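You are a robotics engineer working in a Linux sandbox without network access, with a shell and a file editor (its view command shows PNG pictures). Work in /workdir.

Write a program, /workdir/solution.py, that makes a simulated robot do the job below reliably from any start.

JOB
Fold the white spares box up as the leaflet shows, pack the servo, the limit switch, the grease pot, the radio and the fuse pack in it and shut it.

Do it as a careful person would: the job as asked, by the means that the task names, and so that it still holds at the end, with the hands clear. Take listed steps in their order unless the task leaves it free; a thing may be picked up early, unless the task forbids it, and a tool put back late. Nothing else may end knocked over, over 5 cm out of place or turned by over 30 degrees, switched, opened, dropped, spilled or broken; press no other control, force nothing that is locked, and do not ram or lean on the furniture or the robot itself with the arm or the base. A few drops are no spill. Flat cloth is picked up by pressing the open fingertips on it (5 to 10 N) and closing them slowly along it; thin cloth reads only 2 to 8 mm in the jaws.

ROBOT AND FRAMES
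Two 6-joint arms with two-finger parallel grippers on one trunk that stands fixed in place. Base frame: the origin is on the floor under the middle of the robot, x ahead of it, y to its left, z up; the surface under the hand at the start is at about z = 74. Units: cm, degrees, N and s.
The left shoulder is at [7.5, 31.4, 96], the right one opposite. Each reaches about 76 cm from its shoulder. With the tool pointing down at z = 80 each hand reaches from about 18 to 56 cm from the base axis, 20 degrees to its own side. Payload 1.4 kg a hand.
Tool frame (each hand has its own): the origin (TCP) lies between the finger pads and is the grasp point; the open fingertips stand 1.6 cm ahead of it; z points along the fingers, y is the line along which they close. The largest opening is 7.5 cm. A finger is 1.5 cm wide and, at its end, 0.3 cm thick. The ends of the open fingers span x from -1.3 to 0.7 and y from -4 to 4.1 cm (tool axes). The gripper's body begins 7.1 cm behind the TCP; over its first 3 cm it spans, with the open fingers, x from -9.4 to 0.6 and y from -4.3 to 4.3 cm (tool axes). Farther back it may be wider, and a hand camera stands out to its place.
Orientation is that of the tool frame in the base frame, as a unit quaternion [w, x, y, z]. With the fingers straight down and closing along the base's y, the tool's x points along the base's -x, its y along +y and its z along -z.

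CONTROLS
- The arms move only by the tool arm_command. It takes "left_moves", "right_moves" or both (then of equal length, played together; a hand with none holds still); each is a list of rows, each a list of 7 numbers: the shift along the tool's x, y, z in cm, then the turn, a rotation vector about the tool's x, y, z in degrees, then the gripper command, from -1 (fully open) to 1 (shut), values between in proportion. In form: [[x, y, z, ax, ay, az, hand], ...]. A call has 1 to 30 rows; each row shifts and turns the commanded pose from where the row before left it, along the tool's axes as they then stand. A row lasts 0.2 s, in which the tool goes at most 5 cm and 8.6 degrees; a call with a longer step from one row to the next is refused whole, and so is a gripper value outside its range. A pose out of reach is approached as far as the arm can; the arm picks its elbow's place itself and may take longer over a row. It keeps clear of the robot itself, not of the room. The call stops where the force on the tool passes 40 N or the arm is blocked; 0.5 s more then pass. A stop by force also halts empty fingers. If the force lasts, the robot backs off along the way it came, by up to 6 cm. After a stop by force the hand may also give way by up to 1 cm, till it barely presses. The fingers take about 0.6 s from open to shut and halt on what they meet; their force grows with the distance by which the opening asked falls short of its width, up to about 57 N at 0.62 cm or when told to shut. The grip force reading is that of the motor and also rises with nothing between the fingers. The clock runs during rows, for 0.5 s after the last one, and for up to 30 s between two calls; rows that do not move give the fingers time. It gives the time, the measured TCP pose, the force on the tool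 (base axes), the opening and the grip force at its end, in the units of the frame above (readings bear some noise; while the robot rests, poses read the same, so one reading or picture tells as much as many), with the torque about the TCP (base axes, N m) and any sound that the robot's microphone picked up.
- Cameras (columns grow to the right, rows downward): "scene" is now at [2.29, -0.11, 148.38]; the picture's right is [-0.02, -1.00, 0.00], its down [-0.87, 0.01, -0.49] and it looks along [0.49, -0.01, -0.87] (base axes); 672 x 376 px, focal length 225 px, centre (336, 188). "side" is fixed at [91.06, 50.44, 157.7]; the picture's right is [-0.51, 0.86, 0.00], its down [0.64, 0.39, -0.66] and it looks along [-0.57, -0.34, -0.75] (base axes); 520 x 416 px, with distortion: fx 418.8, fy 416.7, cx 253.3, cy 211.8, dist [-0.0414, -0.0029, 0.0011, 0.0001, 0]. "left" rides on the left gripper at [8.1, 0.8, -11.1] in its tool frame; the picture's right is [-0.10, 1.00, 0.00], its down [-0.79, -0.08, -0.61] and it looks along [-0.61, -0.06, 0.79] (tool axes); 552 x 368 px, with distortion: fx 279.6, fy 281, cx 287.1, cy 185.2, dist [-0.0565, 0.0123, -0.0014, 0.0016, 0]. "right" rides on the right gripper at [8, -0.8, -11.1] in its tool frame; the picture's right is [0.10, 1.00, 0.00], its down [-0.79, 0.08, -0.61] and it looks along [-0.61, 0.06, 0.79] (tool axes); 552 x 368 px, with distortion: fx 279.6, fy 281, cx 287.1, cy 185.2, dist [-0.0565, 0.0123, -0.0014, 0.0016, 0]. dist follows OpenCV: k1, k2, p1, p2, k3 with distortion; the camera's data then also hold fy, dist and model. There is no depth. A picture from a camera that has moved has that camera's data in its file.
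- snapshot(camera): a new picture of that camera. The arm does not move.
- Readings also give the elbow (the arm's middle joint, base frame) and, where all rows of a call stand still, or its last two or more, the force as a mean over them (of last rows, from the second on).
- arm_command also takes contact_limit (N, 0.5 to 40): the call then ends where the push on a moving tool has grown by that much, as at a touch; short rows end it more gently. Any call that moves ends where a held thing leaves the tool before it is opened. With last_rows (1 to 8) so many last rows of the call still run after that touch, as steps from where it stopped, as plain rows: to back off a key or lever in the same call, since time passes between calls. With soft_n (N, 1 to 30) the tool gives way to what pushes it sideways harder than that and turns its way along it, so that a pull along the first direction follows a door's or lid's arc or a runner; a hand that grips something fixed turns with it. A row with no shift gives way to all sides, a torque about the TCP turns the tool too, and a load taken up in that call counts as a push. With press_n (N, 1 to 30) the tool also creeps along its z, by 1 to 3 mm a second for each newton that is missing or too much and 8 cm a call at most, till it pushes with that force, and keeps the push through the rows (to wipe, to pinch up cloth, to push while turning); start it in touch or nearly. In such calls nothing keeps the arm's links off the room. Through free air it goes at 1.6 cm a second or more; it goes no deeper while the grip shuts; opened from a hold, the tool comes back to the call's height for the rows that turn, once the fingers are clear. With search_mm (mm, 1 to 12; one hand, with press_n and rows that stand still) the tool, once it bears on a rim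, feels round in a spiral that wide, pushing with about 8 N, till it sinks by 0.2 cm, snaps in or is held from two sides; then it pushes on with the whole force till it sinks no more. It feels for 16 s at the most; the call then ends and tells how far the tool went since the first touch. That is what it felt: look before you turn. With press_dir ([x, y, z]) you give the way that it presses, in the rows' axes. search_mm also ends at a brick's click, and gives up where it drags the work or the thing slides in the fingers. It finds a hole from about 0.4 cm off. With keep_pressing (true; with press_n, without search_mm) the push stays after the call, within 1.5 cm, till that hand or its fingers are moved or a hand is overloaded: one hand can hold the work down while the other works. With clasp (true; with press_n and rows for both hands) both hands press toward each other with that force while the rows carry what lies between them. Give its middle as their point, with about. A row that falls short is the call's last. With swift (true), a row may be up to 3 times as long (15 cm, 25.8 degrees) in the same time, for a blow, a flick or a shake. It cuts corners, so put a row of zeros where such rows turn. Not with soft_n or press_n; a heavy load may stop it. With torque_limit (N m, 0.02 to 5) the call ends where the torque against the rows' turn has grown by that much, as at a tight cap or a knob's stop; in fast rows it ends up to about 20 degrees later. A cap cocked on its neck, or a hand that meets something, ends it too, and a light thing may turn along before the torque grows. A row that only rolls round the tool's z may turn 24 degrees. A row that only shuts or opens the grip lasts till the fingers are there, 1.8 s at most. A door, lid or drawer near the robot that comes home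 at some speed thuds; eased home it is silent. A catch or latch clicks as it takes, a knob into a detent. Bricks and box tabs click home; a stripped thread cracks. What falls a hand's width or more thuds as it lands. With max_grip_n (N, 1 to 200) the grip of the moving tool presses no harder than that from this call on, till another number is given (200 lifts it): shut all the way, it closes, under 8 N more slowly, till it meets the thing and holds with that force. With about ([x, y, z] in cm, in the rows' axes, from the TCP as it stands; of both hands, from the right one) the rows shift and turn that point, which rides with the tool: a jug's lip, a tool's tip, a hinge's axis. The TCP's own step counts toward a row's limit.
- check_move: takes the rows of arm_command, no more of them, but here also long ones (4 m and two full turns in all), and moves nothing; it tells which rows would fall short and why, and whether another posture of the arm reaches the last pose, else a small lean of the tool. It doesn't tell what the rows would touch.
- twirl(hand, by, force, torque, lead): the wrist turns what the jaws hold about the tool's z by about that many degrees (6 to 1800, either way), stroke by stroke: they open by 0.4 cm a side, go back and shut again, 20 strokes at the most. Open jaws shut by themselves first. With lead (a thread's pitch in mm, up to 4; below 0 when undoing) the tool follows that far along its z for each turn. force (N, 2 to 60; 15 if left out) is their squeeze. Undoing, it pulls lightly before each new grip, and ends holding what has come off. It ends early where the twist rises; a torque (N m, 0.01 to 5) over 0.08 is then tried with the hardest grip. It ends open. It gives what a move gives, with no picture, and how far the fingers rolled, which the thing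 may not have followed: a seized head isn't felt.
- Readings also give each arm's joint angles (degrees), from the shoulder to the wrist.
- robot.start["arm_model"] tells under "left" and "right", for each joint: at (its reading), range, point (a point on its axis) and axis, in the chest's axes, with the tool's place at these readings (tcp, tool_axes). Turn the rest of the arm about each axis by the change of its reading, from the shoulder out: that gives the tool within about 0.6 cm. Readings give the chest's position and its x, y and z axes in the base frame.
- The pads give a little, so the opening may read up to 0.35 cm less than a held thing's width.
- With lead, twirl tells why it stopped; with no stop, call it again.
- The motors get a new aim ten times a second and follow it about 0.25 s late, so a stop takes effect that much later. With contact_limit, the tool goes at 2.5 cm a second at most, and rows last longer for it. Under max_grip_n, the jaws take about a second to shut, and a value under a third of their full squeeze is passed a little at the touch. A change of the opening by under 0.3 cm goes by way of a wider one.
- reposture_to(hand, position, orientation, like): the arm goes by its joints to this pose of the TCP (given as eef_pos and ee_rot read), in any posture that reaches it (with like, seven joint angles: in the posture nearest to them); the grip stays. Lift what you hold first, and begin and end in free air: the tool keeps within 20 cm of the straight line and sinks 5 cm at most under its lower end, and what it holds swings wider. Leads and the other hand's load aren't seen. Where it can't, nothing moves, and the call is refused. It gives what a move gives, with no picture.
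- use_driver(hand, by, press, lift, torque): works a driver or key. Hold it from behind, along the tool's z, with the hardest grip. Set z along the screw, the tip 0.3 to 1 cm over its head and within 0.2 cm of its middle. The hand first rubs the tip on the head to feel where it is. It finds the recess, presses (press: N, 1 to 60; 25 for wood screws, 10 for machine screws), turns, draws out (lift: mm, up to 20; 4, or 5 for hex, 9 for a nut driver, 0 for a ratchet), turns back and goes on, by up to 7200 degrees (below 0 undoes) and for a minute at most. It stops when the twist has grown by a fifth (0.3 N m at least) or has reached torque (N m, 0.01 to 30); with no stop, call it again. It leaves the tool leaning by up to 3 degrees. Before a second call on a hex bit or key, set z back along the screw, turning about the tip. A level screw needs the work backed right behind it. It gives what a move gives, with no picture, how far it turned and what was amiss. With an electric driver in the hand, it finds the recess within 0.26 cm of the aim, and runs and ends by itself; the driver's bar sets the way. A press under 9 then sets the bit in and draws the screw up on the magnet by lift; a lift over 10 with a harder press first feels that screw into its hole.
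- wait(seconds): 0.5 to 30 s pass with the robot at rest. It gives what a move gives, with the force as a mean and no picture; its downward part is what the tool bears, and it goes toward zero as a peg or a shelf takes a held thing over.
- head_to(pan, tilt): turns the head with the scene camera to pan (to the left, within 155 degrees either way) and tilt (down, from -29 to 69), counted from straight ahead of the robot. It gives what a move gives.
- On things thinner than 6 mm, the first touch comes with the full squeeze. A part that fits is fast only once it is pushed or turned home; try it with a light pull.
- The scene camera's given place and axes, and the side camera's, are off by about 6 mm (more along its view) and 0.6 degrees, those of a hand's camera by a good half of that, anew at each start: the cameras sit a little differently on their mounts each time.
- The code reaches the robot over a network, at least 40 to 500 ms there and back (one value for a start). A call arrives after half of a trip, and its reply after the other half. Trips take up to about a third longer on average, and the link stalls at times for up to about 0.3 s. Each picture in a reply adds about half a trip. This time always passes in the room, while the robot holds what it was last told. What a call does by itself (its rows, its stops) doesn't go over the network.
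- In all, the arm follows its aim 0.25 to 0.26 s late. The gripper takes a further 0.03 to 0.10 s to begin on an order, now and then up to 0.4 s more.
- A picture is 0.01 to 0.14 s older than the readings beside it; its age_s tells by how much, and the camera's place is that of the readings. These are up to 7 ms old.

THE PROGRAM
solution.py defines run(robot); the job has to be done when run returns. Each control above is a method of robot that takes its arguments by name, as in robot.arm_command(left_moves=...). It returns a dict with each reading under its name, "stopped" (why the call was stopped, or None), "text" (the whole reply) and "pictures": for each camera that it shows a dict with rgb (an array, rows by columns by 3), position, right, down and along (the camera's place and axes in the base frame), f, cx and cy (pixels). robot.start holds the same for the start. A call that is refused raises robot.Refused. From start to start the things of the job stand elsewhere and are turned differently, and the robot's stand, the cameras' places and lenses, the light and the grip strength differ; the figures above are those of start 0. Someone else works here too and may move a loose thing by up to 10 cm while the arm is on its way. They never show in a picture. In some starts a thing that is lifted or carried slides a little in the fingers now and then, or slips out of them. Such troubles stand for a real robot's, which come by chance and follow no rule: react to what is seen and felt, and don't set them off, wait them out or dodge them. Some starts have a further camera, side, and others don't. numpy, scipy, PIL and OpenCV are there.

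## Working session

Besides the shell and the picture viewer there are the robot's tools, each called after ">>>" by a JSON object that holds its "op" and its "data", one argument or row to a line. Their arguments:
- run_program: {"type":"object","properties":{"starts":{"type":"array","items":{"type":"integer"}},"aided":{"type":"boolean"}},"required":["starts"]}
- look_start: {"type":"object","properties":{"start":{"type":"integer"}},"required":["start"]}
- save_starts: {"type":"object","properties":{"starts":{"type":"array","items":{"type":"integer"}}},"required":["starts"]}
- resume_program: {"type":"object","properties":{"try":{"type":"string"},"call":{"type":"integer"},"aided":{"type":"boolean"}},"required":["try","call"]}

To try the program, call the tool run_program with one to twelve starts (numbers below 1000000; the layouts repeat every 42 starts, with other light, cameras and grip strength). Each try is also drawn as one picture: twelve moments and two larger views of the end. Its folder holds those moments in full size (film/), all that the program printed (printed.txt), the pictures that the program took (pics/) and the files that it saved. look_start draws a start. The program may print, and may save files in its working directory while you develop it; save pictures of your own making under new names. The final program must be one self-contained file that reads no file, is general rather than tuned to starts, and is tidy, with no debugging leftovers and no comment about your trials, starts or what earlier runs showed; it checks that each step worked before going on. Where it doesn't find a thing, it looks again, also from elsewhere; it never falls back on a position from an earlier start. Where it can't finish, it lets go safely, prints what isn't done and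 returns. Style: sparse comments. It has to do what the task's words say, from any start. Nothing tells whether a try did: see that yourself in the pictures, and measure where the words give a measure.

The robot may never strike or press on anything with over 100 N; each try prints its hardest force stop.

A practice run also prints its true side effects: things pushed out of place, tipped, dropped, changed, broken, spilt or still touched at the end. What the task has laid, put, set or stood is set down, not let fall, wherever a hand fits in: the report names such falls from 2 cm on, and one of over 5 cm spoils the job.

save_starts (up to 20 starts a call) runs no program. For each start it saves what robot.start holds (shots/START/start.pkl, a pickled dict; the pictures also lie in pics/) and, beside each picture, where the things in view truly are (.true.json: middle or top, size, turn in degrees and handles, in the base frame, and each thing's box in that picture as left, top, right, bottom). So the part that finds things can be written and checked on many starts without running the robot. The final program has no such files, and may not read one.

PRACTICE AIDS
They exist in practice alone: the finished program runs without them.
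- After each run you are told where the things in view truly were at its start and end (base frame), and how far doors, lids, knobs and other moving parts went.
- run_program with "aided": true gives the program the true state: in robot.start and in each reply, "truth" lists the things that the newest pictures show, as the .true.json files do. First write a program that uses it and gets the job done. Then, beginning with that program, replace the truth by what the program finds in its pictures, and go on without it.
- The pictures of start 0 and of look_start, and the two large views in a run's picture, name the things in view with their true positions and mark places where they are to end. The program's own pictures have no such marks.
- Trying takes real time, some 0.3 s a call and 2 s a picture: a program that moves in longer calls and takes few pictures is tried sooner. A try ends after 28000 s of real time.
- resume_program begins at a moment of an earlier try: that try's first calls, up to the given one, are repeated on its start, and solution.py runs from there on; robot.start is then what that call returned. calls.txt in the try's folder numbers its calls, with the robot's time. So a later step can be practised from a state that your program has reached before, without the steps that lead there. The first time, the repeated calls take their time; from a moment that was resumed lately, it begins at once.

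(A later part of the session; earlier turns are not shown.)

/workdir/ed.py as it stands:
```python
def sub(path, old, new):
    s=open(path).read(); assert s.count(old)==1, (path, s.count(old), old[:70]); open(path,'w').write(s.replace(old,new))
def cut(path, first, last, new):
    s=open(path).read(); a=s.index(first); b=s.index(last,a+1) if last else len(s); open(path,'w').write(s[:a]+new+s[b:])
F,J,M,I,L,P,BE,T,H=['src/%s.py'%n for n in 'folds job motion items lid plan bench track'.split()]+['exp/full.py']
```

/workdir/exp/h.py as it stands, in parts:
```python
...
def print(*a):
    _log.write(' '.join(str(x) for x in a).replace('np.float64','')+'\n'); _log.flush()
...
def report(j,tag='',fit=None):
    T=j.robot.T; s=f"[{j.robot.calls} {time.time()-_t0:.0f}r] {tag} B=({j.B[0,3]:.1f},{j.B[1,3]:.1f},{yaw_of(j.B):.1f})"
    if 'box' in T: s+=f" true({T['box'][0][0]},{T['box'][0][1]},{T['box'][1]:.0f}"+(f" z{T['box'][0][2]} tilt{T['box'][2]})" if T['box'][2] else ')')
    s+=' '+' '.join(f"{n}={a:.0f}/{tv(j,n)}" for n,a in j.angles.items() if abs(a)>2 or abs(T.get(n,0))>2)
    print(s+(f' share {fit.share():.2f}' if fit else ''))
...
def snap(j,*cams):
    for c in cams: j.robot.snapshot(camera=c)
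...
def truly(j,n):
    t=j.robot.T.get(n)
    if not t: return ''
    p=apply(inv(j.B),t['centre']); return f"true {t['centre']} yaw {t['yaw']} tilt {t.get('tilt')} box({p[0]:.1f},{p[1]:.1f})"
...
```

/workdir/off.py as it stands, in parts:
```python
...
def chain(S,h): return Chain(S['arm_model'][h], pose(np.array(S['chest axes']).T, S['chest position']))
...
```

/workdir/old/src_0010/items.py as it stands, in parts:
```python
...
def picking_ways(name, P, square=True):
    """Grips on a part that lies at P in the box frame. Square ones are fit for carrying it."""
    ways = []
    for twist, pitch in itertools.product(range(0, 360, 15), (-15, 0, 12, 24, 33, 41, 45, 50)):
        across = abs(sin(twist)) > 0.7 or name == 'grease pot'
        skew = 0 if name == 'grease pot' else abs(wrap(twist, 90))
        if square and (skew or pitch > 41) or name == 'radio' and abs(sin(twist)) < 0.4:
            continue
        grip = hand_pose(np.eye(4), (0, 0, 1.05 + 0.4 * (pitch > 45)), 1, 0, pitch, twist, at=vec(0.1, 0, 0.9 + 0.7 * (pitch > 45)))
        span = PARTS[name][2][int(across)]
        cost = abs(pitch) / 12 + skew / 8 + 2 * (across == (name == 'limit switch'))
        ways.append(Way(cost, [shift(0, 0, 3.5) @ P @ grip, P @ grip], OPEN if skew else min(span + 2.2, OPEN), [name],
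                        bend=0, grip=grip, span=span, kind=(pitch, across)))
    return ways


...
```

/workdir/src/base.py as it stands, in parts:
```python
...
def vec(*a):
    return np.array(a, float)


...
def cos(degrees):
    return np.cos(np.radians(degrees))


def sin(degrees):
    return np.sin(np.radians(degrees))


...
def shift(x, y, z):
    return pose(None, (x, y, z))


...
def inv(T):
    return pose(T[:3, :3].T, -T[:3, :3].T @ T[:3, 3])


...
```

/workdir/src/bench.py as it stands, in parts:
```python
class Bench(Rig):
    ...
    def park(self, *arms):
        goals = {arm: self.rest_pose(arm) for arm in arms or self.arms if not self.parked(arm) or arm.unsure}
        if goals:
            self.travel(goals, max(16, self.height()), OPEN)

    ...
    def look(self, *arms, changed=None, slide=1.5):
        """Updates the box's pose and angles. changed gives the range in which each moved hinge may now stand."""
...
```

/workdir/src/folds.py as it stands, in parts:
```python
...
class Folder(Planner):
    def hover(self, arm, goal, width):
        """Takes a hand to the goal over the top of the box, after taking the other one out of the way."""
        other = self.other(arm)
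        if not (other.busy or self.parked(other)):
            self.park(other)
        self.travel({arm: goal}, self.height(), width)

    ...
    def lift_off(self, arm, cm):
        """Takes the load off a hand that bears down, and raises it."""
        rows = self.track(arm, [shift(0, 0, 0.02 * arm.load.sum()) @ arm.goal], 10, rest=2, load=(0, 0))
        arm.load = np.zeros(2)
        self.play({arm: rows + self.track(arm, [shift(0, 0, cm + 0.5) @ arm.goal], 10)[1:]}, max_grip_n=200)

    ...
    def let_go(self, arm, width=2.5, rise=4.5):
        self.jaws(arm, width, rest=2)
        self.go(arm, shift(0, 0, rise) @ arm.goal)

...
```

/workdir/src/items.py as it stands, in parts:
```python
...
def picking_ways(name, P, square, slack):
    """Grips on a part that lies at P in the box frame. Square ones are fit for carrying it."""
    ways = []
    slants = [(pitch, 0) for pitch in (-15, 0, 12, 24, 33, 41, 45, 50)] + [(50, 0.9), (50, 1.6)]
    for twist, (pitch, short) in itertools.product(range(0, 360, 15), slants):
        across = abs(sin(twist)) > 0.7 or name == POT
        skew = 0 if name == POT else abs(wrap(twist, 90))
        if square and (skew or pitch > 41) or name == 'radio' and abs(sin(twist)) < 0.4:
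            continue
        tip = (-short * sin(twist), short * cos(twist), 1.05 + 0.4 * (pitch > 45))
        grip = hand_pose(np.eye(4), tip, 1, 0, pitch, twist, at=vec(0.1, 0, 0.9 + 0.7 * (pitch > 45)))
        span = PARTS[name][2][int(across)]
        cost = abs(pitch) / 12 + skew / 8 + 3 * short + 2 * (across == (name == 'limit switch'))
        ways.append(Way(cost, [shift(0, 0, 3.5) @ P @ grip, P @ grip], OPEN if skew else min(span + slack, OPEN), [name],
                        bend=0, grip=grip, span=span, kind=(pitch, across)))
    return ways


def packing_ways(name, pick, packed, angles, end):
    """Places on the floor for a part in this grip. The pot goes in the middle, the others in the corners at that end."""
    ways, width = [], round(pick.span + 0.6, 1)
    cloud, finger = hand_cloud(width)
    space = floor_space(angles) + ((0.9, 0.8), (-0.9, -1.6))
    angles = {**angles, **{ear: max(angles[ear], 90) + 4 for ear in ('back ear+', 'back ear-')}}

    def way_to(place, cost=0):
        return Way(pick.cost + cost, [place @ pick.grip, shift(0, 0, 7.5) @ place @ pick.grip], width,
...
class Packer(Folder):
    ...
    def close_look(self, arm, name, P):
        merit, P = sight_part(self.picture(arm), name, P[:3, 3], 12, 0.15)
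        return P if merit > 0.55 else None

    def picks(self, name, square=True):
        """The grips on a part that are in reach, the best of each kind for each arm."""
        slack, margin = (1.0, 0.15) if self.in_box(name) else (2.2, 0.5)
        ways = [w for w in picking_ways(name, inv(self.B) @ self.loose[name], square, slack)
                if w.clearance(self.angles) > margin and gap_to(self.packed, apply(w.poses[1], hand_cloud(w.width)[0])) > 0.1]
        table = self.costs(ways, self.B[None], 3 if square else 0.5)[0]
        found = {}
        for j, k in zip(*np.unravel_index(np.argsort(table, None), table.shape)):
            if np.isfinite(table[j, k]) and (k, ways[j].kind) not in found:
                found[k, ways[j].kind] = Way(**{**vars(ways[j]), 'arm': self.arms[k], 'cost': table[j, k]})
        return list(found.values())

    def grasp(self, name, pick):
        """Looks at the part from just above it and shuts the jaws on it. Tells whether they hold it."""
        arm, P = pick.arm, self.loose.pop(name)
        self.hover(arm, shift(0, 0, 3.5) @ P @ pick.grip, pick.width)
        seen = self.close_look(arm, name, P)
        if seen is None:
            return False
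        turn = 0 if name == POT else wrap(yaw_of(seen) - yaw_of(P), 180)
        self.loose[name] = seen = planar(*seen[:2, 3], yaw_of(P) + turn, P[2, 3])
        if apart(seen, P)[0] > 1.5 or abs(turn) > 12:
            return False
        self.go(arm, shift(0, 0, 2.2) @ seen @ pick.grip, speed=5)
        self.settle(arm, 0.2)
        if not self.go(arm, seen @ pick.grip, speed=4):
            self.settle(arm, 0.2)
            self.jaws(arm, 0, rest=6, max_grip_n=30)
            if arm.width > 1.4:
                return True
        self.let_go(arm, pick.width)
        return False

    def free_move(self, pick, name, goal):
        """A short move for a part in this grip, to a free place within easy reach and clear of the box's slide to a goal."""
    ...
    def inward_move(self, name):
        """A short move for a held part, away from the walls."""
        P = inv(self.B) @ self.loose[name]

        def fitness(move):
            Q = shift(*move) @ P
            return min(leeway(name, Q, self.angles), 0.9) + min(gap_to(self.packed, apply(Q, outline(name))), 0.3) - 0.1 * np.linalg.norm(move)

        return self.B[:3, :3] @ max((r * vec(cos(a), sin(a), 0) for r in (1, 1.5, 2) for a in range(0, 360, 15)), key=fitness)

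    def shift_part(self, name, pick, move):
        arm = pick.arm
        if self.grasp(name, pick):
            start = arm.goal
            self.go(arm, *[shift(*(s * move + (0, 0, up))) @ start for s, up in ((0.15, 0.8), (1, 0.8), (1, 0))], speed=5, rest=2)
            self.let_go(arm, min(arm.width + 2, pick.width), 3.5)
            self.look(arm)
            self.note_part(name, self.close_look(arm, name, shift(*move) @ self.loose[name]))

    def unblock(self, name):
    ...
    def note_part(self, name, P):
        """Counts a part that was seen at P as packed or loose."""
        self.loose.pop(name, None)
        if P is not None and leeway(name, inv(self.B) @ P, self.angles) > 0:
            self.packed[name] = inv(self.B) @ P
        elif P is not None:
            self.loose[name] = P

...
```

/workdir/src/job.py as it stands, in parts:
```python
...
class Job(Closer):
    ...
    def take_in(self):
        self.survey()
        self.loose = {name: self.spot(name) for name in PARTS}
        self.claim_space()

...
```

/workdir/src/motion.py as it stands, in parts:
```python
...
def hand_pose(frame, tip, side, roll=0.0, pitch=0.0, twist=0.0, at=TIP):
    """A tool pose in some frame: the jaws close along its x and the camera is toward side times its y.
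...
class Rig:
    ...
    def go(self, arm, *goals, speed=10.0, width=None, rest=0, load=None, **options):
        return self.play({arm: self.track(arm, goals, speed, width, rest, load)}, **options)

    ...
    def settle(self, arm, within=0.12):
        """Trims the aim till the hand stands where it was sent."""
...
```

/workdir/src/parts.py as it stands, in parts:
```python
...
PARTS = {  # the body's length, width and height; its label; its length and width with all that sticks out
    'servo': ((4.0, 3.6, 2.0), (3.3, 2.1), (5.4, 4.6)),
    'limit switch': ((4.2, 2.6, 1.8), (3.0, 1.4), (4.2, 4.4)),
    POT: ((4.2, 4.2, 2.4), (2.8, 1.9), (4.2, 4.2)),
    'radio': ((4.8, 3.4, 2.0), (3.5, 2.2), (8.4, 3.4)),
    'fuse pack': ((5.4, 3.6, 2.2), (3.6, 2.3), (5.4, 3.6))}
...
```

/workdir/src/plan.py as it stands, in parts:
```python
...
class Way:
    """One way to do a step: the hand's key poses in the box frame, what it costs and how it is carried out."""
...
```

View /workdir/v/a.png

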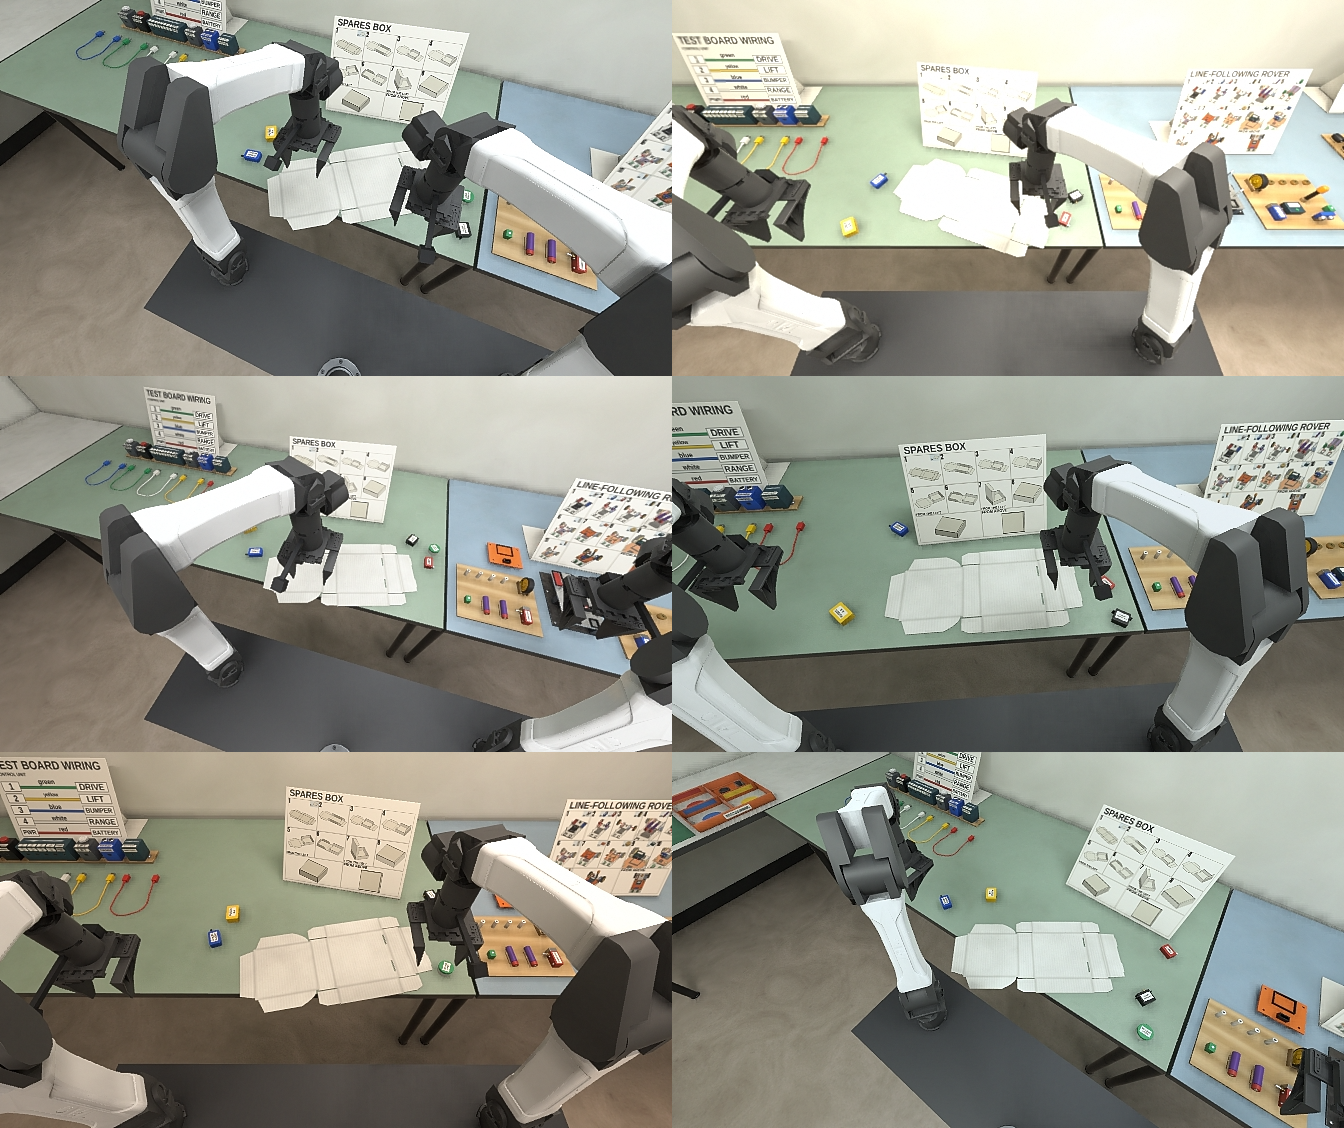

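```bash
cd /workdir && cat > /tmp/e1.py <<'E'
import sys; sys.path.insert(0,'/workdir')
from ed import *
sub(I,"""    slants = [(pitch, 0) for pitch in (-15, 0, 12, 24, 33, 41, 45, 50)] + [(50, 0.9), (50, 1.6)]
    for twist, (pitch, short) in itertools.product(range(0, 360, 15), slants):
""","""    for twist, pitch in itertools.product(range(0, 360, 15), (-15, 0, 12, 24, 33, 41, 45)):
""")
sub(I,"""        tip = (-short * sin(twist), short * cos(twist), 1.05 + 0.4 * (pitch > 45))
        grip = hand_pose(np.eye(4), tip, 1, 0, pitch, twist, at=vec(0.1, 0, 0.9 + 0.7 * (pitch > 45)))
""","""        grip = hand_pose(np.eye(4), (0, 0, 1.05), 1, 0, pitch, twist, at=vec(0.1, 0, 0.9))
""")
sub(I,"cost = abs(pitch) / 12 + skew / 8 + 3 * short + 2 *","cost = abs(pitch) / 12 + skew / 8 + 2 *")
sub(I,"""def packing_ways(name, pick,""","""def raking_ways(name, P):
    \"\"\"Shut jaws bear on the top of a part. Leaning sideways, they reach farther than any grip.\"\"\"
    ways = []
    for twist, roll, pitch in itertools.product(range(0, 360, 15), (-52, -42, 42, 52), (0, 20)):
        grip = hand_pose(np.eye(4), (0, 0, PARTS[name][0][2] + 0.2), 1, roll, pitch, twist)
        ways.append(Way(8 + abs(roll) / 12 + pitch / 20, [shift(0, 0, 5) @ P @ grip, P @ grip], 0.0, [name],
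                        bend=0, grip=grip, kind=(roll, None)))
    return ways


def packing_ways(name, pick,""")
sub(I,"""        ways = [w for w in picking_ways(name, inv(self.B) @ self.loose[name], square, slack)
                if w.clearance""","""        P = inv(self.B) @ self.loose[name]
        ways = [w for w in picking_ways(name, P, square, slack) + ([] if square else raking_ways(name, P))
                if w.clearance""")
sub(I,"""    def grasp(self, name, pick):
        \"\"\"Looks at the part from just above it and shuts the jaws on it. Tells whether they hold it.\"\"\"
        arm, P = pick.arm, self.loose.pop(name)
        self.hover(arm, shift(0, 0, 3.5) @ P @ pick.grip, pick.width)
        seen = self.close_look(arm, name, P)
""","""    def line_up(self, name, pick):
        \"\"\"Looks at the part from just above it and brings the hand over it. Tells whether it lies where it was expected.\"\"\"
        arm, P = pick.arm, self.loose.pop(name)
        self.hover(arm, shift(0, 0, 3.5 if pick.width else 5) @ P @ pick.grip, pick.width)
        seen = self.close_look(arm, name, P)
""")
sub(I,"""        self.settle(arm, 0.2)
        if not self.go(arm, seen @ pick.grip, speed=4):
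""","""        self.settle(arm, 0.2)
        return True

    def grasp(self, name, pick):
        \"\"\"Shuts the jaws on a part. Tells whether they hold it.\"\"\"
        arm = pick.arm
        if not self.line_up(name, pick):
            return False
        if not self.go(arm, self.loose[name] @ pick.grip, speed=4):
""")
sub(I,"""        arm = pick.arm
        if self.grasp(name, pick):
            start = arm.goal
            self.go(arm, *[shift(*(s * move + (0, 0, up))) @ start for s, up in ((0.15, 0.8), (1, 0.8), (1, 0))], speed=5, rest=2)
            self.let_go(arm, min(arm.width + 2, pick.width), 3.5)
            self.look(arm)
            self.note_part(name, self.close_look(arm, name, shift(*move) @ self.loose[name]))
""","""        \"\"\"Moves a part a short way over the table, in the jaws or under their tips.\"\"\"
        arm = pick.arm
        if not (self.grasp if pick.width else self.line_up)(name, pick):
            return
        start = self.loose[name] @ pick.grip
        if pick.width:
            self.go(arm, *[shift(*(s * move + (0, 0, up))) @ start for s, up in ((0.15, 0.8), (1, 0.8), (1, 0))], speed=5, rest=2)
            self.let_go(arm, min(arm.width + 2, pick.width), 3.5)
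        else:
            self.go(arm, shift(0, 0, -0.3) @ start, speed=3, load=(2.5, 2.5))
            for share in np.linspace(0, 1, 5)[1:]:
                self.go(arm, shift(*share * move - (0, 0, 0.3)) @ start, speed=3)
            self.lift_off(arm, 5)
        self.look(arm)
        self.note_part(name, self.close_look(arm, name, shift(*move) @ self.loose[name]))
""")
E
python3 /tmp/e1.py && cat > exp/t2.py <<'E'

def run(robot):
    j=Job(Spy(robot)); j.take_in(); report(j,'survey')
    def radius(n): return min(np.linalg.norm(j.loose[n][:2,3]-a.chain.points[0,:2]) for a in j.arms)
    name=max(j.loose,key=radius); print(name,radius(name),truly(j,name))
    for p in j.picks(name,False): print(' pick',p.arm.hand,p.kind,round(p.cost,1))
    for k in range(2):
        if name not in j.loose: print('lost'); break
        picks=[p for p in j.picks(name,False) if not p.width]
        if not picks: print('no rake'); break
        p=picks[0]; move=j.free_move(p,name,j.B); print('rake',p.kind,move)
        n=j.robot.calls
        j.shift_part(name,p,move); print(n,j.robot.calls,truly(j,name))
        if name in j.loose and radius(name)<62: break
    print('square picks',[(p.kind,round(p.cost,1)) for p in j.picks(name)] if name in j.loose else None)
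    j.park(); snap(j,'scene')
E
./b2 exp/t2.py
```

```text
(no output)
```

>>> {"op": "run_program", "data": {
  "starts": [9,39,11,6],
  "aided": true
}}

```text
start 9: the program ran to its end; ended at 133 s after 61 calls; force stops 0; side effects: none; picture: runs/084_start9/film.png
truly, at the start (base frame, cm): white spares box middle [49.1, 7.4, 74.1], turned 33.0 degrees; servo middle [40.9, -19.5, 75.0], turned 22.0 degrees; white spares box inside top [49.0, 7.6, 74.3], turned 33.0 degrees; limit switch middle [74.2, -16.5, 74.9], turned -107.0 degrees; grease pot middle [52.0, -18.9, 75.2], turned 6.0 degrees; radio middle [41.2, 50.1, 75.0], turned 98.0 degrees; fuse pack middle [52.1, 48.2, 75.1], turned 29.0 degrees; white spares box left lid wing middle [28.1, 21.3, 74.1], turned to 0.0 degrees (shut 90.0, open 0.0); white spares box lid middle [36.7, 26.5, 74.1], turned to -0.0 degrees (shut 90.0, open 0.0); white spares box lid flap middle [31.0, 35.5, 74.1], turned to 0.0 degrees (shut 90.0, open 0.0); white spares box left back ear middle [33.5, 11.1, 74.1], turned to 0.0 degrees (shut 90.0, open 0.0); white spares box back wall middle [42.8, 17.2, 74.1], turned to -0.0 degrees (shut 90.0, open 0.0); white spares box left side middle [39.8, 1.4, 74.1], turned to 0.0 degrees (shut 90.0, open 0.0); white spares box right lid wing middle [45.1, 32.3, 74.1], turned to 0.0 degrees (shut 90.0, open 0.0); white spares box left front ear middle [46.2, -8.4, 74.1], turned to -0.0 degrees (shut 90.0, open 0.0); white spares box right back ear middle [52.1, 23.2, 74.1], turned to 0.0 degrees (shut 90.0, open 0.0)
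truly, at the end (base frame, cm): white spares box middle [49.1, 7.4, 74.1], turned 33.0 degrees; servo middle [40.9, -19.5, 75.0], turned 22.0 degrees; white spares box inside top [49.0, 7.6, 74.3], turned 33.0 degrees; limit switch middle [74.2, -16.5, 74.9], turned -106.0 degrees; grease pot middle [51.9, -18.9, 75.2], turned 5.0 degrees; radio middle [41.2, 50.1, 75.0], turned 98.0 degrees; fuse pack middle [52.1, 48.2, 75.1], turned 29.0 degrees; white spares box lid flap middle [31.0, 35.5, 74.1], turned to 0.0 degrees (shut 90.0, open 0.0); gear motor middle [43.0, -49.5, 75.9], turned -90.0 degrees; battery cell middle [43.5, -43.0, 75.7], turned -90.0 degrees; battery cell middle [43.5, -37.5, 75.7], turned -90.0 degrees; white spares box lid middle [36.7, 26.5, 74.1], turned to -0.0 degrees (shut 90.0, open 0.0); white spares box right lid wing middle [45.1, 32.3, 74.1], turned to 0.0 degrees (shut 90.0, open 0.0); line sensor middle [44.0, -31.5, 75.8], turned -90.0 degrees; parts board middle [48.5, -41.5, 75.0], turned -90.0 degrees; white spares box left lid wing middle [28.1, 21.3, 74.1], turned to 0.0 degrees (shut 90.0, open 0.0)
truly, parts that move: white spares box left lid wing turns from 90 (shut) to 0 (open) degrees: 0 at the start, 0 to 0 on the way, 0 at the end; white spares box lid turns from 90 (shut) to 0 (open) degrees: -0 at the start, -0 to -0 on the way, -0 at the end; white spares box lid flap turns from 90 (shut) to 0 (open) degrees: 0 at the start, 0 to 0 on the way, 0 at the end; white spares box left back ear turns from 90 (shut) to 0 (open) degrees: 0 at the start, 0 to 0 on the way, 0 at the end; white spares box back wall turns from 90 (shut) to 0 (open) degrees: -0 at the start, -0 to -0 on the way, -0 at the end; white spares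 box left side turns from 90 (shut) to 0 (open) degrees: 0 at the start, 0 to 0 on the way, 0 at the end; white spares box right lid wing turns from 90 (shut) to 0 (open) degrees: 0 at the start, 0 to 0 on the way, 0 at the end; white spares box left front ear turns from 90 (shut) to 0 (open) degrees: -0 at the start, -0 to -0 on the way, -0 at the end

start 39: the program ran to its end; ended at 117 s after 62 calls; force stops 0; side effects: none; picture: runs/084_start39/film.png
truly, at the start (base frame, cm): white spares box middle [45.5, 4.5, 74.1], turned -20.0 degrees; servo middle [49.1, -23.4, 75.0], turned 117.0 degrees; white spares box inside top [45.5, 4.6, 74.3], turned -20.0 degrees; limit switch middle [40.7, -19.0, 74.9], turned 152.0 degrees; grease pot middle [73.3, -16.0, 75.2], turned 152.0 degrees; radio middle [56.4, 45.4, 75.0], turned -35.0 degrees; fuse pack middle [37.8, 50.0, 75.1], turned 30.0 degrees; white spares box left front ear middle [31.0, -2.7, 74.1], turned to -0.0 degrees (shut 90.0, open 0.0); white spares box wall top middle [40.5, -9.1, 74.1], turned to -0.0 degrees (shut 90.0, open 0.0); white spares box inner wall middle [39.6, -11.6, 74.1], turned to 0.0 degrees (shut 90.0, open 0.0); white spares box front wall middle [41.5, -6.4, 74.1], turned to -0.0 degrees (shut 90.0, open 0.0); white spares box left side middle [35.0, 8.3, 74.1], turned to 0.0 degrees (shut 90.0, open 0.0); white spares box right front ear middle [51.8, -10.4, 74.1], turned to -0.0 degrees (shut 90.0, open 0.0); white spares box right side middle [55.9, 0.6, 74.1], turned to 0.0 degrees (shut 90.0, open 0.0); white spares box left back ear middle [39.0, 19.2, 74.1], turned to 0.0 degrees (shut 90.0, open 0.0); white spares box back wall middle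 [49.5, 15.4, 74.1], turned to -0.0 degrees (shut 90.0, open 0.0)
truly, at the end (base frame, cm): white spares box middle [45.5, 4.5, 74.1], turned -20.0 degrees; servo middle [49.1, -23.4, 75.0], turned 117.0 degrees; white spares box inside top [45.5, 4.6, 74.3], turned -20.0 degrees; limit switch middle [40.7, -19.0, 74.9], turned 152.0 degrees; grease pot middle [59.4, -20.6, 75.2], turned 152.0 degrees; radio middle [56.4, 45.4, 75.0], turned -35.0 degrees; fuse pack middle [37.8, 50.0, 75.1], turned 30.0 degrees; battery cell middle [43.5, -48.0, 75.7], turned -90.0 degrees; gear motor middle [43.0, -54.5, 75.9], turned -90.0 degrees; battery cell middle [43.5, -42.5, 75.7], turned -90.0 degrees; line sensor middle [44.0, -36.5, 75.8], turned -90.0 degrees; parts board middle [48.5, -46.5, 75.0], turned -90.0 degrees; white spares box left lid wing middle [43.9, 29.6, 74.1], turned to 0.0 degrees (shut 90.0, open 0.0); rover wheel middle [54.0, -55.5, 77.6], turned -172.0 degrees; long spacer middle [55.0, -49.0, 76.3], turned -90.0 degrees; white spares box left back ear middle [39.0, 19.2, 74.1], turned to 0.0 degrees (shut 90.0, open 0.0)
truly, parts that move: white spares box left front ear turns from 90 (shut) to 0 (open) degrees: -0 at the start, -0 to -0 on the way, -0 at the end; white spares box wall top turns from 90 (shut) to 0 (open) degrees: -0 at the start, -0 to -0 on the way, -0 at the end; white spares box inner wall turns from 90 (shut) to 0 (open) degrees: 0 at the start, 0 to 0 on the way, 0 at the end; white spares box front wall turns from 90 (shut) to 0 (open) degrees: -0 at the start, -0 to -0 on the way, -0 at the end; white spares box left side turns from 90 (shut) to 0 (open) degrees: 0 at the start, 0 to 0 on the way, 0 at the end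; white spares box right front ear turns from 90 (shut) to 0 (open) degrees: -0 at the start, -0 to -0 on the way, -0 at the end; white spares box right side turns from 90 (shut) to 0 (open) degrees: 0 at the start, 0 to 0 on the way, 0 at the end; white spares box left back ear turns from 90 (shut) to 0 (open) degrees: 0 at the start, 0 to 0 on the way, 0 at the end

start 11: the program ran to its end; ended at 114 s after 72 calls; force stops 0; side effects: none; picture: runs/084_start11/film.png
truly, at the start (base frame, cm): white spares box middle [50.7, 5.8, 74.1], turned 16.0 degrees; servo middle [71.1, -10.7, 75.0], turned -27.0 degrees; white spares box inside top [50.7, 6.0, 74.3], turned 16.0 degrees; limit switch middle [61.6, -18.4, 74.9], turned -178.0 degrees; grease pot middle [68.4, -19.6, 75.2], turned -144.0 degrees; radio middle [47.7, 48.2, 75.0], turned 109.0 degrees; fuse pack middle [59.1, 56.4, 75.1], turned -46.0 degrees; gear motor middle [48.0, -49.5, 75.9], turned -90.0 degrees; battery cell middle [48.5, -43.0, 75.7], turned -90.0 degrees; battery cell middle [48.5, -37.5, 75.7], turned -90.0 degrees; white spares box left back ear middle [36.8, 13.8, 74.1], turned to 0.0 degrees (shut 90.0, open 0.0); parts board middle [53.5, -41.5, 75.0], turned -90.0 degrees; white spares box left lid wing middle [34.6, 25.1, 74.1], turned to 0.0 degrees (shut 90.0, open 0.0); line sensor middle [49.0, -31.5, 75.8], turned -90.0 degrees; rover wheel middle [59.0, -50.5, 77.6], turned -172.0 degrees; long spacer middle [60.0, -44.0, 76.3], turned -90.0 degrees
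truly, at the end (base frame, cm): white spares box middle [50.7, 5.8, 74.1], turned 16.0 degrees; servo middle [69.6, -11.5, 75.0], turned -27.0 degrees; white spares box inside top [50.7, 6.0, 74.3], turned 16.0 degrees; limit switch middle [61.6, -18.4, 74.9], turned -178.0 degrees; grease pot middle [68.4, -19.6, 75.2], turned -144.0 degrees; radio middle [47.7, 48.2, 75.0], turned 109.0 degrees; fuse pack middle [59.1, 56.4, 75.1], turned -46.0 degrees; white spares box lid flap middle [41.5, 37.9, 74.1], turned to 0.0 degrees (shut 90.0, open 0.0); gear motor middle [48.0, -49.5, 75.9], turned -90.0 degrees; battery cell middle [48.5, -43.0, 75.7], turned -90.0 degrees; battery cell middle [48.5, -37.5, 75.7], turned -90.0 degrees; white spares box left lid wing middle [34.6, 25.1, 74.1], turned to 0.0 degrees (shut 90.0, open 0.0); line sensor middle [49.0, -31.5, 75.8], turned -90.0 degrees; white spares box lid middle [44.4, 27.6, 74.1], turned to -0.0 degrees (shut 90.0, open 0.0); parts board middle [53.5, -41.5, 75.0], turned -90.0 degrees; rover wheel middle [59.0, -50.5, 77.6], turned -172.0 degrees
truly, parts that move: white spares box left back ear turns from 90 (shut) to 0 (open) degrees: 0 at the start, 0 to 0 on the way, 0 at the end; white spares box left lid wing turns from 90 (shut) to 0 (open) degrees: 0 at the start, 0 to 0 on the way, 0 at the end; white spares box lid flap turns from 90 (shut) to 0 (open) degrees: 0 at the start, 0 to 0 on the way, 0 at the end; white spares box lid turns from 90 (shut) to 0 (open) degrees: -0 at the start, -0 to -0 on the way, -0 at the end; white spares box right back ear turns from 90 (shut) to 0 (open) degrees: 0 at the start, 0 to 0 on the way, 0 at the end; white spares box back wall turns from 90 (shut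) to 0 (open) degrees: -0 at the start, -0 to -0 on the way, -0 at the end; white spares box right lid wing turns from 90 (shut) to 0 (open) degrees: 0 at the start, 0 to 0 on the way, 0 at the end; white spares box right side turns from 90 (shut) to 0 (open) degrees: 0 at the start, 0 to 0 on the way, 0 at the end

start 6: the program ran to its end; ended at 125 s after 60 calls; force stops 0; side effects: none; picture: runs/084_start6/film.png
truly, at the start (base frame, cm): white spares box middle [48.0, -5.0, 74.1], turned 1.0 degrees; servo middle [35.8, -33.9, 75.0], turned -122.0 degrees; white spares box inside top [48.0, -4.8, 74.3], turned 1.0 degrees; limit switch middle [46.3, -32.3, 74.9], turned 33.0 degrees; grease pot middle [53.5, -33.1, 75.2], turned -126.0 degrees; radio middle [72.8, 30.9, 75.0], turned 52.0 degrees; fuse pack middle [42.2, 41.6, 75.1], turned 47.0 degrees; white spares box left front ear middle [37.0, -16.9, 74.1], turned to -0.0 degrees (shut 90.0, open 0.0); white spares box left side middle [36.9, -5.1, 74.1], turned to 0.0 degrees (shut 90.0, open 0.0); white spares box front wall middle [48.1, -16.6, 74.1], turned to -0.0 degrees (shut 90.0, open 0.0); white spares box wall top middle [48.2, -19.4, 74.1], turned to -0.0 degrees (shut 90.0, open 0.0); white spares box inner wall middle [48.2, -22.2, 74.1], turned to 0.0 degrees (shut 90.0, open 0.0); white spares box left back ear middle [36.8, 6.4, 74.1], turned to 0.0 degrees (shut 90.0, open 0.0); white spares box right front ear middle [59.2, -16.6, 74.1], turned to -0.0 degrees (shut 90.0, open 0.0); white spares box lid flap middle [47.6, 28.4, 74.1], turned to 0.0 degrees (shut 90.0, open 0.0); white spares box right side middle [59.1, -4.9, 74.1], turned to 0.0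 degrees (shut 90.0, open 0.0)
truly, at the end (base frame, cm): white spares box middle [48.0, -5.0, 74.1], turned 1.0 degrees; servo middle [35.8, -33.9, 75.0], turned -122.0 degrees; white spares box inside top [48.0, -4.8, 74.3], turned 1.0 degrees; limit switch middle [46.3, -32.3, 74.9], turned 33.0 degrees; grease pot middle [53.5, -33.1, 75.2], turned -126.0 degrees; radio middle [58.7, 36.6, 75.0], turned 53.0 degrees; fuse pack middle [42.2, 41.6, 75.1], turned 47.0 degrees; line sensor middle [44.0, -46.5, 75.8], turned -90.0 degrees; battery cell middle [43.5, -52.5, 75.7], turned -90.0 degrees; battery cell middle [43.5, -58.0, 75.7], turned -90.0 degrees; gear motor middle [43.0, -64.5, 75.9], turned -90.0 degrees; parts board middle [48.5, -56.5, 75.0], turned -90.0 degrees; long spacer middle [55.0, -46.4, 76.3], turned -90.0 degrees; long spacer middle [55.0, -50.6, 76.3], turned -90.0 degrees; white spares box lid flap middle [47.6, 28.4, 74.1], turned to 0.0 degrees (shut 90.0, open 0.0); long spacer middle [55.0, -54.8, 76.3], turned -90.0 degrees
truly, parts that move: white spares box left front ear turns from 90 (shut) to 0 (open) degrees: -0 at the start, -0 to -0 on the way, -0 at the end; white spares box left side turns from 90 (shut) to 0 (open) degrees: 0 at the start, 0 to 0 on the way, 0 at the end; white spares box front wall turns from 90 (shut) to 0 (open) degrees: -0 at the start, -0 to -0 on the way, -0 at the end; white spares box wall top turns from 90 (shut) to 0 (open) degrees: -0 at the start, -0 to -0 on the way, -0 at the end; white spares box inner wall turns from 90 (shut) to 0 (open) degrees: 0 at the start, 0 to 0 on the way, 0 at the end; white spares box left back ear turns from 90 (shut) to 0 (open) degrees: 0 at the start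, 0 to 0 on the way, 0 at the end; white spares box right front ear turns from 90 (shut) to 0 (open) degrees: -0 at the start, -0 to -0 on the way, -0 at the end; white spares box lid flap turns from 90 (shut) to 0 (open) degrees: 0 at the start, 0 to 0 on the way, 0 at the end
```

```bash
cd /workdir && for s in 9 39 11 6; do echo == $s; grep -v "^\[.*survey" runs/084_start$s/log.txt | cut -c1-200; tail -32 runs/084_start$s/trace.txt | grep -v "^.. *\(travel\|pin\)" | tail -22| cut -c1-150; done
```

```text
== 9
limit switch 69.71706534708986 true [74.2, -16.5, 74.9] yaw -107.0 tilt 0 box(6.9,-35.2)
 pick right (52, None) 12.3
 pick right (-52, None) 12.3
 pick right (-42, None) 13.7
 pick right (42, None) 13.8
rake (52, None) [-15.04  -5.47   0.  ]
[47] close right limit switch merit 1.34 (74.1,-14.6,76) exp (73.9,-14.4,75) true [74.2, -16.5, 74.9] yaw -107.0 tilt 0 box(6.9,-35.2)
[58 102r] look right  B=(48.5,8.5,34.6) true(49.1,7.4,33)  share 0.95
[59] close right limit switch merit 0.28 (68.3,-14.2,168) exp (59.1,-20.1,76) true [74.2, -16.5, 74.9] yaw -106.0 tilt 0 box(6.9,-35.2)
45 59 true [74.2, -16.5, 74.9] yaw -106.0 tilt 0 box(6.9,-35.2)
lost
square picks None
4 find_blank<survey       |r p25.2,-48.1,96.96 e0.2,-0.1,-0.0 w7.49 g0 F-1,1,-1 
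38 find_blank<survey       |r p25.1,-48.2,97.06 e0.1,-0.2,0.1 w7.49 g0 F3,-2,0 
48 line_up<shift_part      |r p7.6,-33.6,4.08 e-0.3,0.0,-0.1 w0.01 g43 F-9,5,3 
49 settle<line_up          |r p8.2,-33.8,4.71 e0.3,-0.2,0.5 w0.01 g44 F-12,5,4 
50 settle<line_up          |r p8.0,-33.7,4.36 e0.1,-0.1,0.2 w0.01 g43 F2,-1,2 
51 shift_part<<module>     |r p8.0,-33.6,1.58 e0.1,0.0,-0.1 w0.01 g44 F-9,5,7 
52 shift_part<<module>     |r p3.4,-32.3,0.05 e-0.6,0.3,-1.7 w0.01 g43 F8,-3,-5 
53 shift_part<<module>     |r p-0.5,-31.2,0.02 e-0.7,0.4,-1.7 w0.01 g44 F7,-2,-4 
54 shift_part<<module>     |r p-4.3,-30.1,0.02 e-0.6,0.4,-1.7 w0.01 g43 F7,-2,-5 
55 shift_part<<module>     |r p-8.4,-29.1,-0.02 e-0.8,0.5,-1.7 w0.01 g43 F4,-2,-5 
56 lift_off<shift_part     |r p-7.2,-29.7,7.38 e0.4,-0.1,0.2 w0.01 g43 F4,-1,-4 
== 39
grease pot 68.34347777175589 true [73.3, -16.0, 75.2] yaw 152.0 tilt 0 box(34.5,-11.6)
 pick right (-42, None) 11.7
 pick right (42, None) 11.8
 pick right (52, None) 12.3
 pick right (-52, None) 12.3
rake (-42, None) [-15.04  -5.47   0.  ]
[47] close right grease pot merit 1.65 (72.9,-13.9,152) exp (72.3,-13.2,150) true [73.3, -16.0, 75.2] yaw 152.0 tilt 0 box(34.5,-11.6)
[58 91r] look right  B=(44.2,5.6,-18.0) true(45.5,4.5,-20)  share 0.87
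[59] close right grease pot merit 1.61 (59.1,-19.0,152) exp (57.9,-19.4,150) true [59.4, -20.6, 75.2] yaw 152.0 tilt 0 box(22.5,-20.2)
45 59 true [59.4, -20.6, 75.2] yaw 152.0 tilt 0 box(22.5,-20.2)
square picks [((-15, True), (1.8)), ((24, np.True_), (2.0)), ((33, True), (2.8)), ((41, True), (3.4))]
4 find_blank<survey       |r p24.9,-48.2,96.80 e-0.1,-0.2,-0.2 w7.49 g0 F3,-2,1 
38 find_blank<survey       
48 line_up<shift_part      |r p33.1,-10.0,4.87 e-0.4,-0.2,0.0 w0.01 g39 F-11,-6,2 
49 settle<line_up          |r p33.8,-9.6,5.27 e0.4,0.2,0.4 w0.01 g38 F-13,-6,2 
50 settle<line_up          |r p33.6,-9.7,4.79 e0.1,0.1,-0.0 w0.01 g39 F3,1,1 
51 shift_part<<module>     |r p33.6,-9.7,2.18 e0.2,0.1,-0.1 w0.01 g38 F-10,-4,7 
52 shift_part<<module>     |r p31.1,-11.8,2.31 e0.8,0.4,-0.0 w0.01 g38 F7,5,1 
53 shift_part<<module>     |r p27.9,-14.2,2.28 e0.8,0.6,-0.0 w0.01 g38 F6,3,1 
54 shift_part<<module>     |r p24.8,-16.7,2.28 e0.7,0.5,-0.0 w0.01 g39 F6,4,1 
55 shift_part<<module>     |r p21.6,-19.1,2.26 e0.7,0.5,-0.1 w0.01 g39 F4,3,1 
56 lift_off<shift_part     |r p21.4,-19.1,7.47 e0.5,0.5,-0.4 w0.01 g38 F-0,-0,-4 
== 11
servo 67.76617522290181 true [71.1, -10.7, 75.0] yaw -27.0 tilt 0 box(14.8,-20.7)
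 pick right (42, None) 11.5
 pick right (-42, None) 11.5
 pick right (52, None) 12.3
 pick right (-52, None) 12.3
rake (42, None) [-1.53 -1.29  0.  ]
[47] close right servo merit 1.38 (71.6,-11.9,152) exp (71.3,-11.6,150) true [71.1, -10.7, 75.0] yaw -27.0 tilt 0 box(14.8,-20.7)
[57 88r] look right  B=(51.3,5.1,15.5) true(50.7,5.8,16)  share 0.92
[58] close right servo merit 1.37 (71.0,-12.5,152) exp (70.1,-13.2,152) true [70.5, -11.4, 75.0] yaw -27.0 tilt 0 box(14.1,-21.0)
45 58 true [70.5, -11.4, 75.0] yaw -27.0 tilt 0 box(14.1,-21.0)
rake (42, None) [-1.88 -0.68  0.  ]
[60] close right servo merit 1.38 (70.8,-12.2,152) exp (71.0,-12.5,152) true [70.5, -11.4, 75.0] yaw -27.0 tilt 0 box(14.1,-21.0)
[69 101r] look right  B=(51.3,5.1,15.5) true(50.7,5.8,16)  share 0.92
[70] close right servo merit 1.39 (70.3,-12.6,152) exp (68.9,-12.8,152) true [69.6, -11.5, 75.0] yaw -27.0 tilt 0 box(13.2,-20.9)
58 70 true [69.6, -11.5, 75.0] yaw -27.0 tilt 0 box(13.2,-20.9)
square picks []
38 find_blank<survey       |r p25.1,-48.2,96.84 e0.1,-0.2,-0.2 w7.51 g0 F4,-4,1 
48 line_up<shift_part      |r p14.9,-22.3,4.55 e-0.0,-0.3,0.2 w0.00 g40 F-5,2,3 
49 settle<line_up          |r p15.0,-22.1,4.39 e-0.0,-0.1,0.0 w0.00 g39 F-6,1,2 
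50 shift_part<<module>     |r p15.2,-22.0,1.73 e0.2,0.0,-0.2 w0.00 g40 F-11,-0,6 
51 shift_part<<module>     |r p15.2,-22.2,1.82 e0.7,0.0,-0.1 w0.00 g39 F11,1,1 
52 shift_part<<module>     |r p14.8,-22.3,1.86 e0.7,0.1,-0.0 w0.00 g39 F11,0,0 
53 shift_part<<module>     |r p14.2,-22.5,1.87 e0.6,0.1,-0.0 w0.00 g39 F10,1,1 
54 shift_part<<module>     |r p13.8,-22.7,1.86 e0.6,0.2,-0.0 w0.00 g39 F9,0,2 
55 lift_off<shift_part     |r p13.6,-22.7,7.19 e0.4,0.1,-0.2 w0.00 g38 F-1,1,-3 
61 line_up<shift_part      |r p13.9,-21.9,4.60 e-0.2,-0.1,0.2 w0.00 g40 F-1,0,4 
62 shift_part<<module>     |r p14.0,-21.8,1.76 e-0.1,0.0,-0.1 w0.00 g39 F-12,0,6 
63 shift_part<<module>     |r p14.0,-21.8,1.88 e0.4,0.1,-0.0 w0.00 g39 F10,-1,-1 
64 shift_part<<module>     |r p13.5,-21.9,1.90 e0.4,-0.0,-0.0 w0.00 g40 F9,-0,-1 
65 shift_part<<module>     |r p13.1,-21.9,1.88 e0.5,0.0,-0.0 w0.00 g39 F10,-0,0 
66 shift_part<<module>     |r p12.5,-22.0,1.88 e0.4,-0.0,-0.0 w0.00 g39 F9,0,0 
67 lift_off<shift_part     |r p12.5,-22.0,7.11 e0.3,-0.1,-0.3 w0.00 g40 F1,1,-4 
== 6
radio 64.86778027637455 true [72.8, 30.9, 75.0] yaw 52.0 tilt 0 box(26.5,34.5)
 pick left (45, np.True_) 8.0
 pick left (41, np.True_) 9.9
 pick left (45, False) 10.3
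 pick left (-42, None) 11.5
 pick left (42, None) 11.5
 pick left (41, False) 12.2
 pick left (-52, None) 12.3
 pick left (52, None) 12.3
rake (-42, None) [-15.04   5.47   0.  ]
[47] close left radio merit 1.41 (71.2,31.3,52) exp (70.8,31.6,45) true [72.8, 30.9, 75.0] yaw 52.0 tilt 0 box(26.5,34.5)
[57 97r] look left  B=(47.3,-4.2,1.7) true(48.0,-5.0,1)  share 0.94
[58] close left radio merit 1.38 (57.0,37.0,52) exp (56.2,36.8,52) true [58.7, 36.6, 75.0] yaw 53.0 tilt 0 box(12.6,40.4)
45 58 true [58.7, 36.6, 75.0] yaw 53.0 tilt 0 box(12.6,40.4)
square picks [((24, np.True_), (2.0)), ((12, np.True_), (2.3)), ((33, np.True_), (2.8)), ((41, np.True_), (3.4))]
4 find_blank<survey       
38 find_blank<survey       |r p24.8,-48.0,96.86 e-0.2,-0.0,-0.1 w7.50 g0 F2,-2,-0 
48 line_up<shift_part      |l p24.7,34.8,4.39 e-0.2,-0.2,-0.1 w0.01 g37 F-10,0,3 
49 settle<line_up          |l p25.1,35.0,4.56 e0.2,0.1,0.1 w0.01 g38 F-11,1,2 
50 shift_part<<module>     |l p24.8,35.1,1.64 e-0.1,0.2,-0.3 w0.01 g37 F-1,-0,6 
51 shift_part<<module>     |l p21.5,36.6,1.76 e0.2,0.2,-0.2 w0.01 g38 F7,-1,-0 
52 shift_part<<module>     |l p18.0,38.1,1.77 e0.4,0.1,-0.2 w0.01 g37 F7,-1,-0 
53 shift_part<<module>     |l p14.1,39.6,1.78 e0.3,0.2,-0.1 w0.01 g38 F5,-1,-0 
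54 shift_part<<module>     |l p10.2,41.0,1.82 e0.2,0.2,-0.1 w0.01 g38 F5,-0,-0 |r p-23.5,-43.0,22.58 e-0.2,-0.0,-0.1 w7.50 g0 F1,-1,0 
55 lift_off<shift_part     |l p10.4,41.2,7.66 e0.4,0.3,0.2 w0.01 g38 F-0,-0,-5 
```

```bash
cd /workdir && cat > /tmp/e2.py <<'E'
import sys; sys.path.insert(0,'/workdir')
from ed import *
sub(I,"""        grip = hand_pose(np.eye(4), (0, 0, PARTS[name][0][2] + 0.2), 1, roll, pitch, twist)
""","""        beyond = np.sign(roll) * vec(cos(twist), sin(twist))
        grip = hand_pose(np.eye(4), (*beyond, PARTS[name][0][2] + 0.2), 1, roll, pitch, twist)
""")
sub(I,"Shut jaws bear on the top of a part. Leaning","Shut jaws bear on the far half of a part's top. Leaning")
E
python3 /tmp/e2.py && ./b2 exp/t2.py; grep -n "seat" runs/080_start9[2357]/log.txt | head -20; ls runs | grep ^080
```

```text
runs/080_start92/log.txt:47:[405] seat
runs/080_start92/log.txt:110:[825] seat
runs/080_start92/log.txt:113:[849] seat
runs/080_start93/log.txt:47:[432] seat
runs/080_start95/log.txt:65:[586] seat
runs/080_start95/log.txt:184:[1094] seat
runs/080_start95/log.txt:187:[1121] seat
runs/080_start97/log.txt:46:[394] seat
runs/080_start97/log.txt:96:[712] seat
runs/080_start97/log.txt:99:[737] seat
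080_start100
080_start102
080_start107
080_start112
080_start117
080_start120
080_start86
080_start89
080_start92
080_start93
080_start95
080_start97
```

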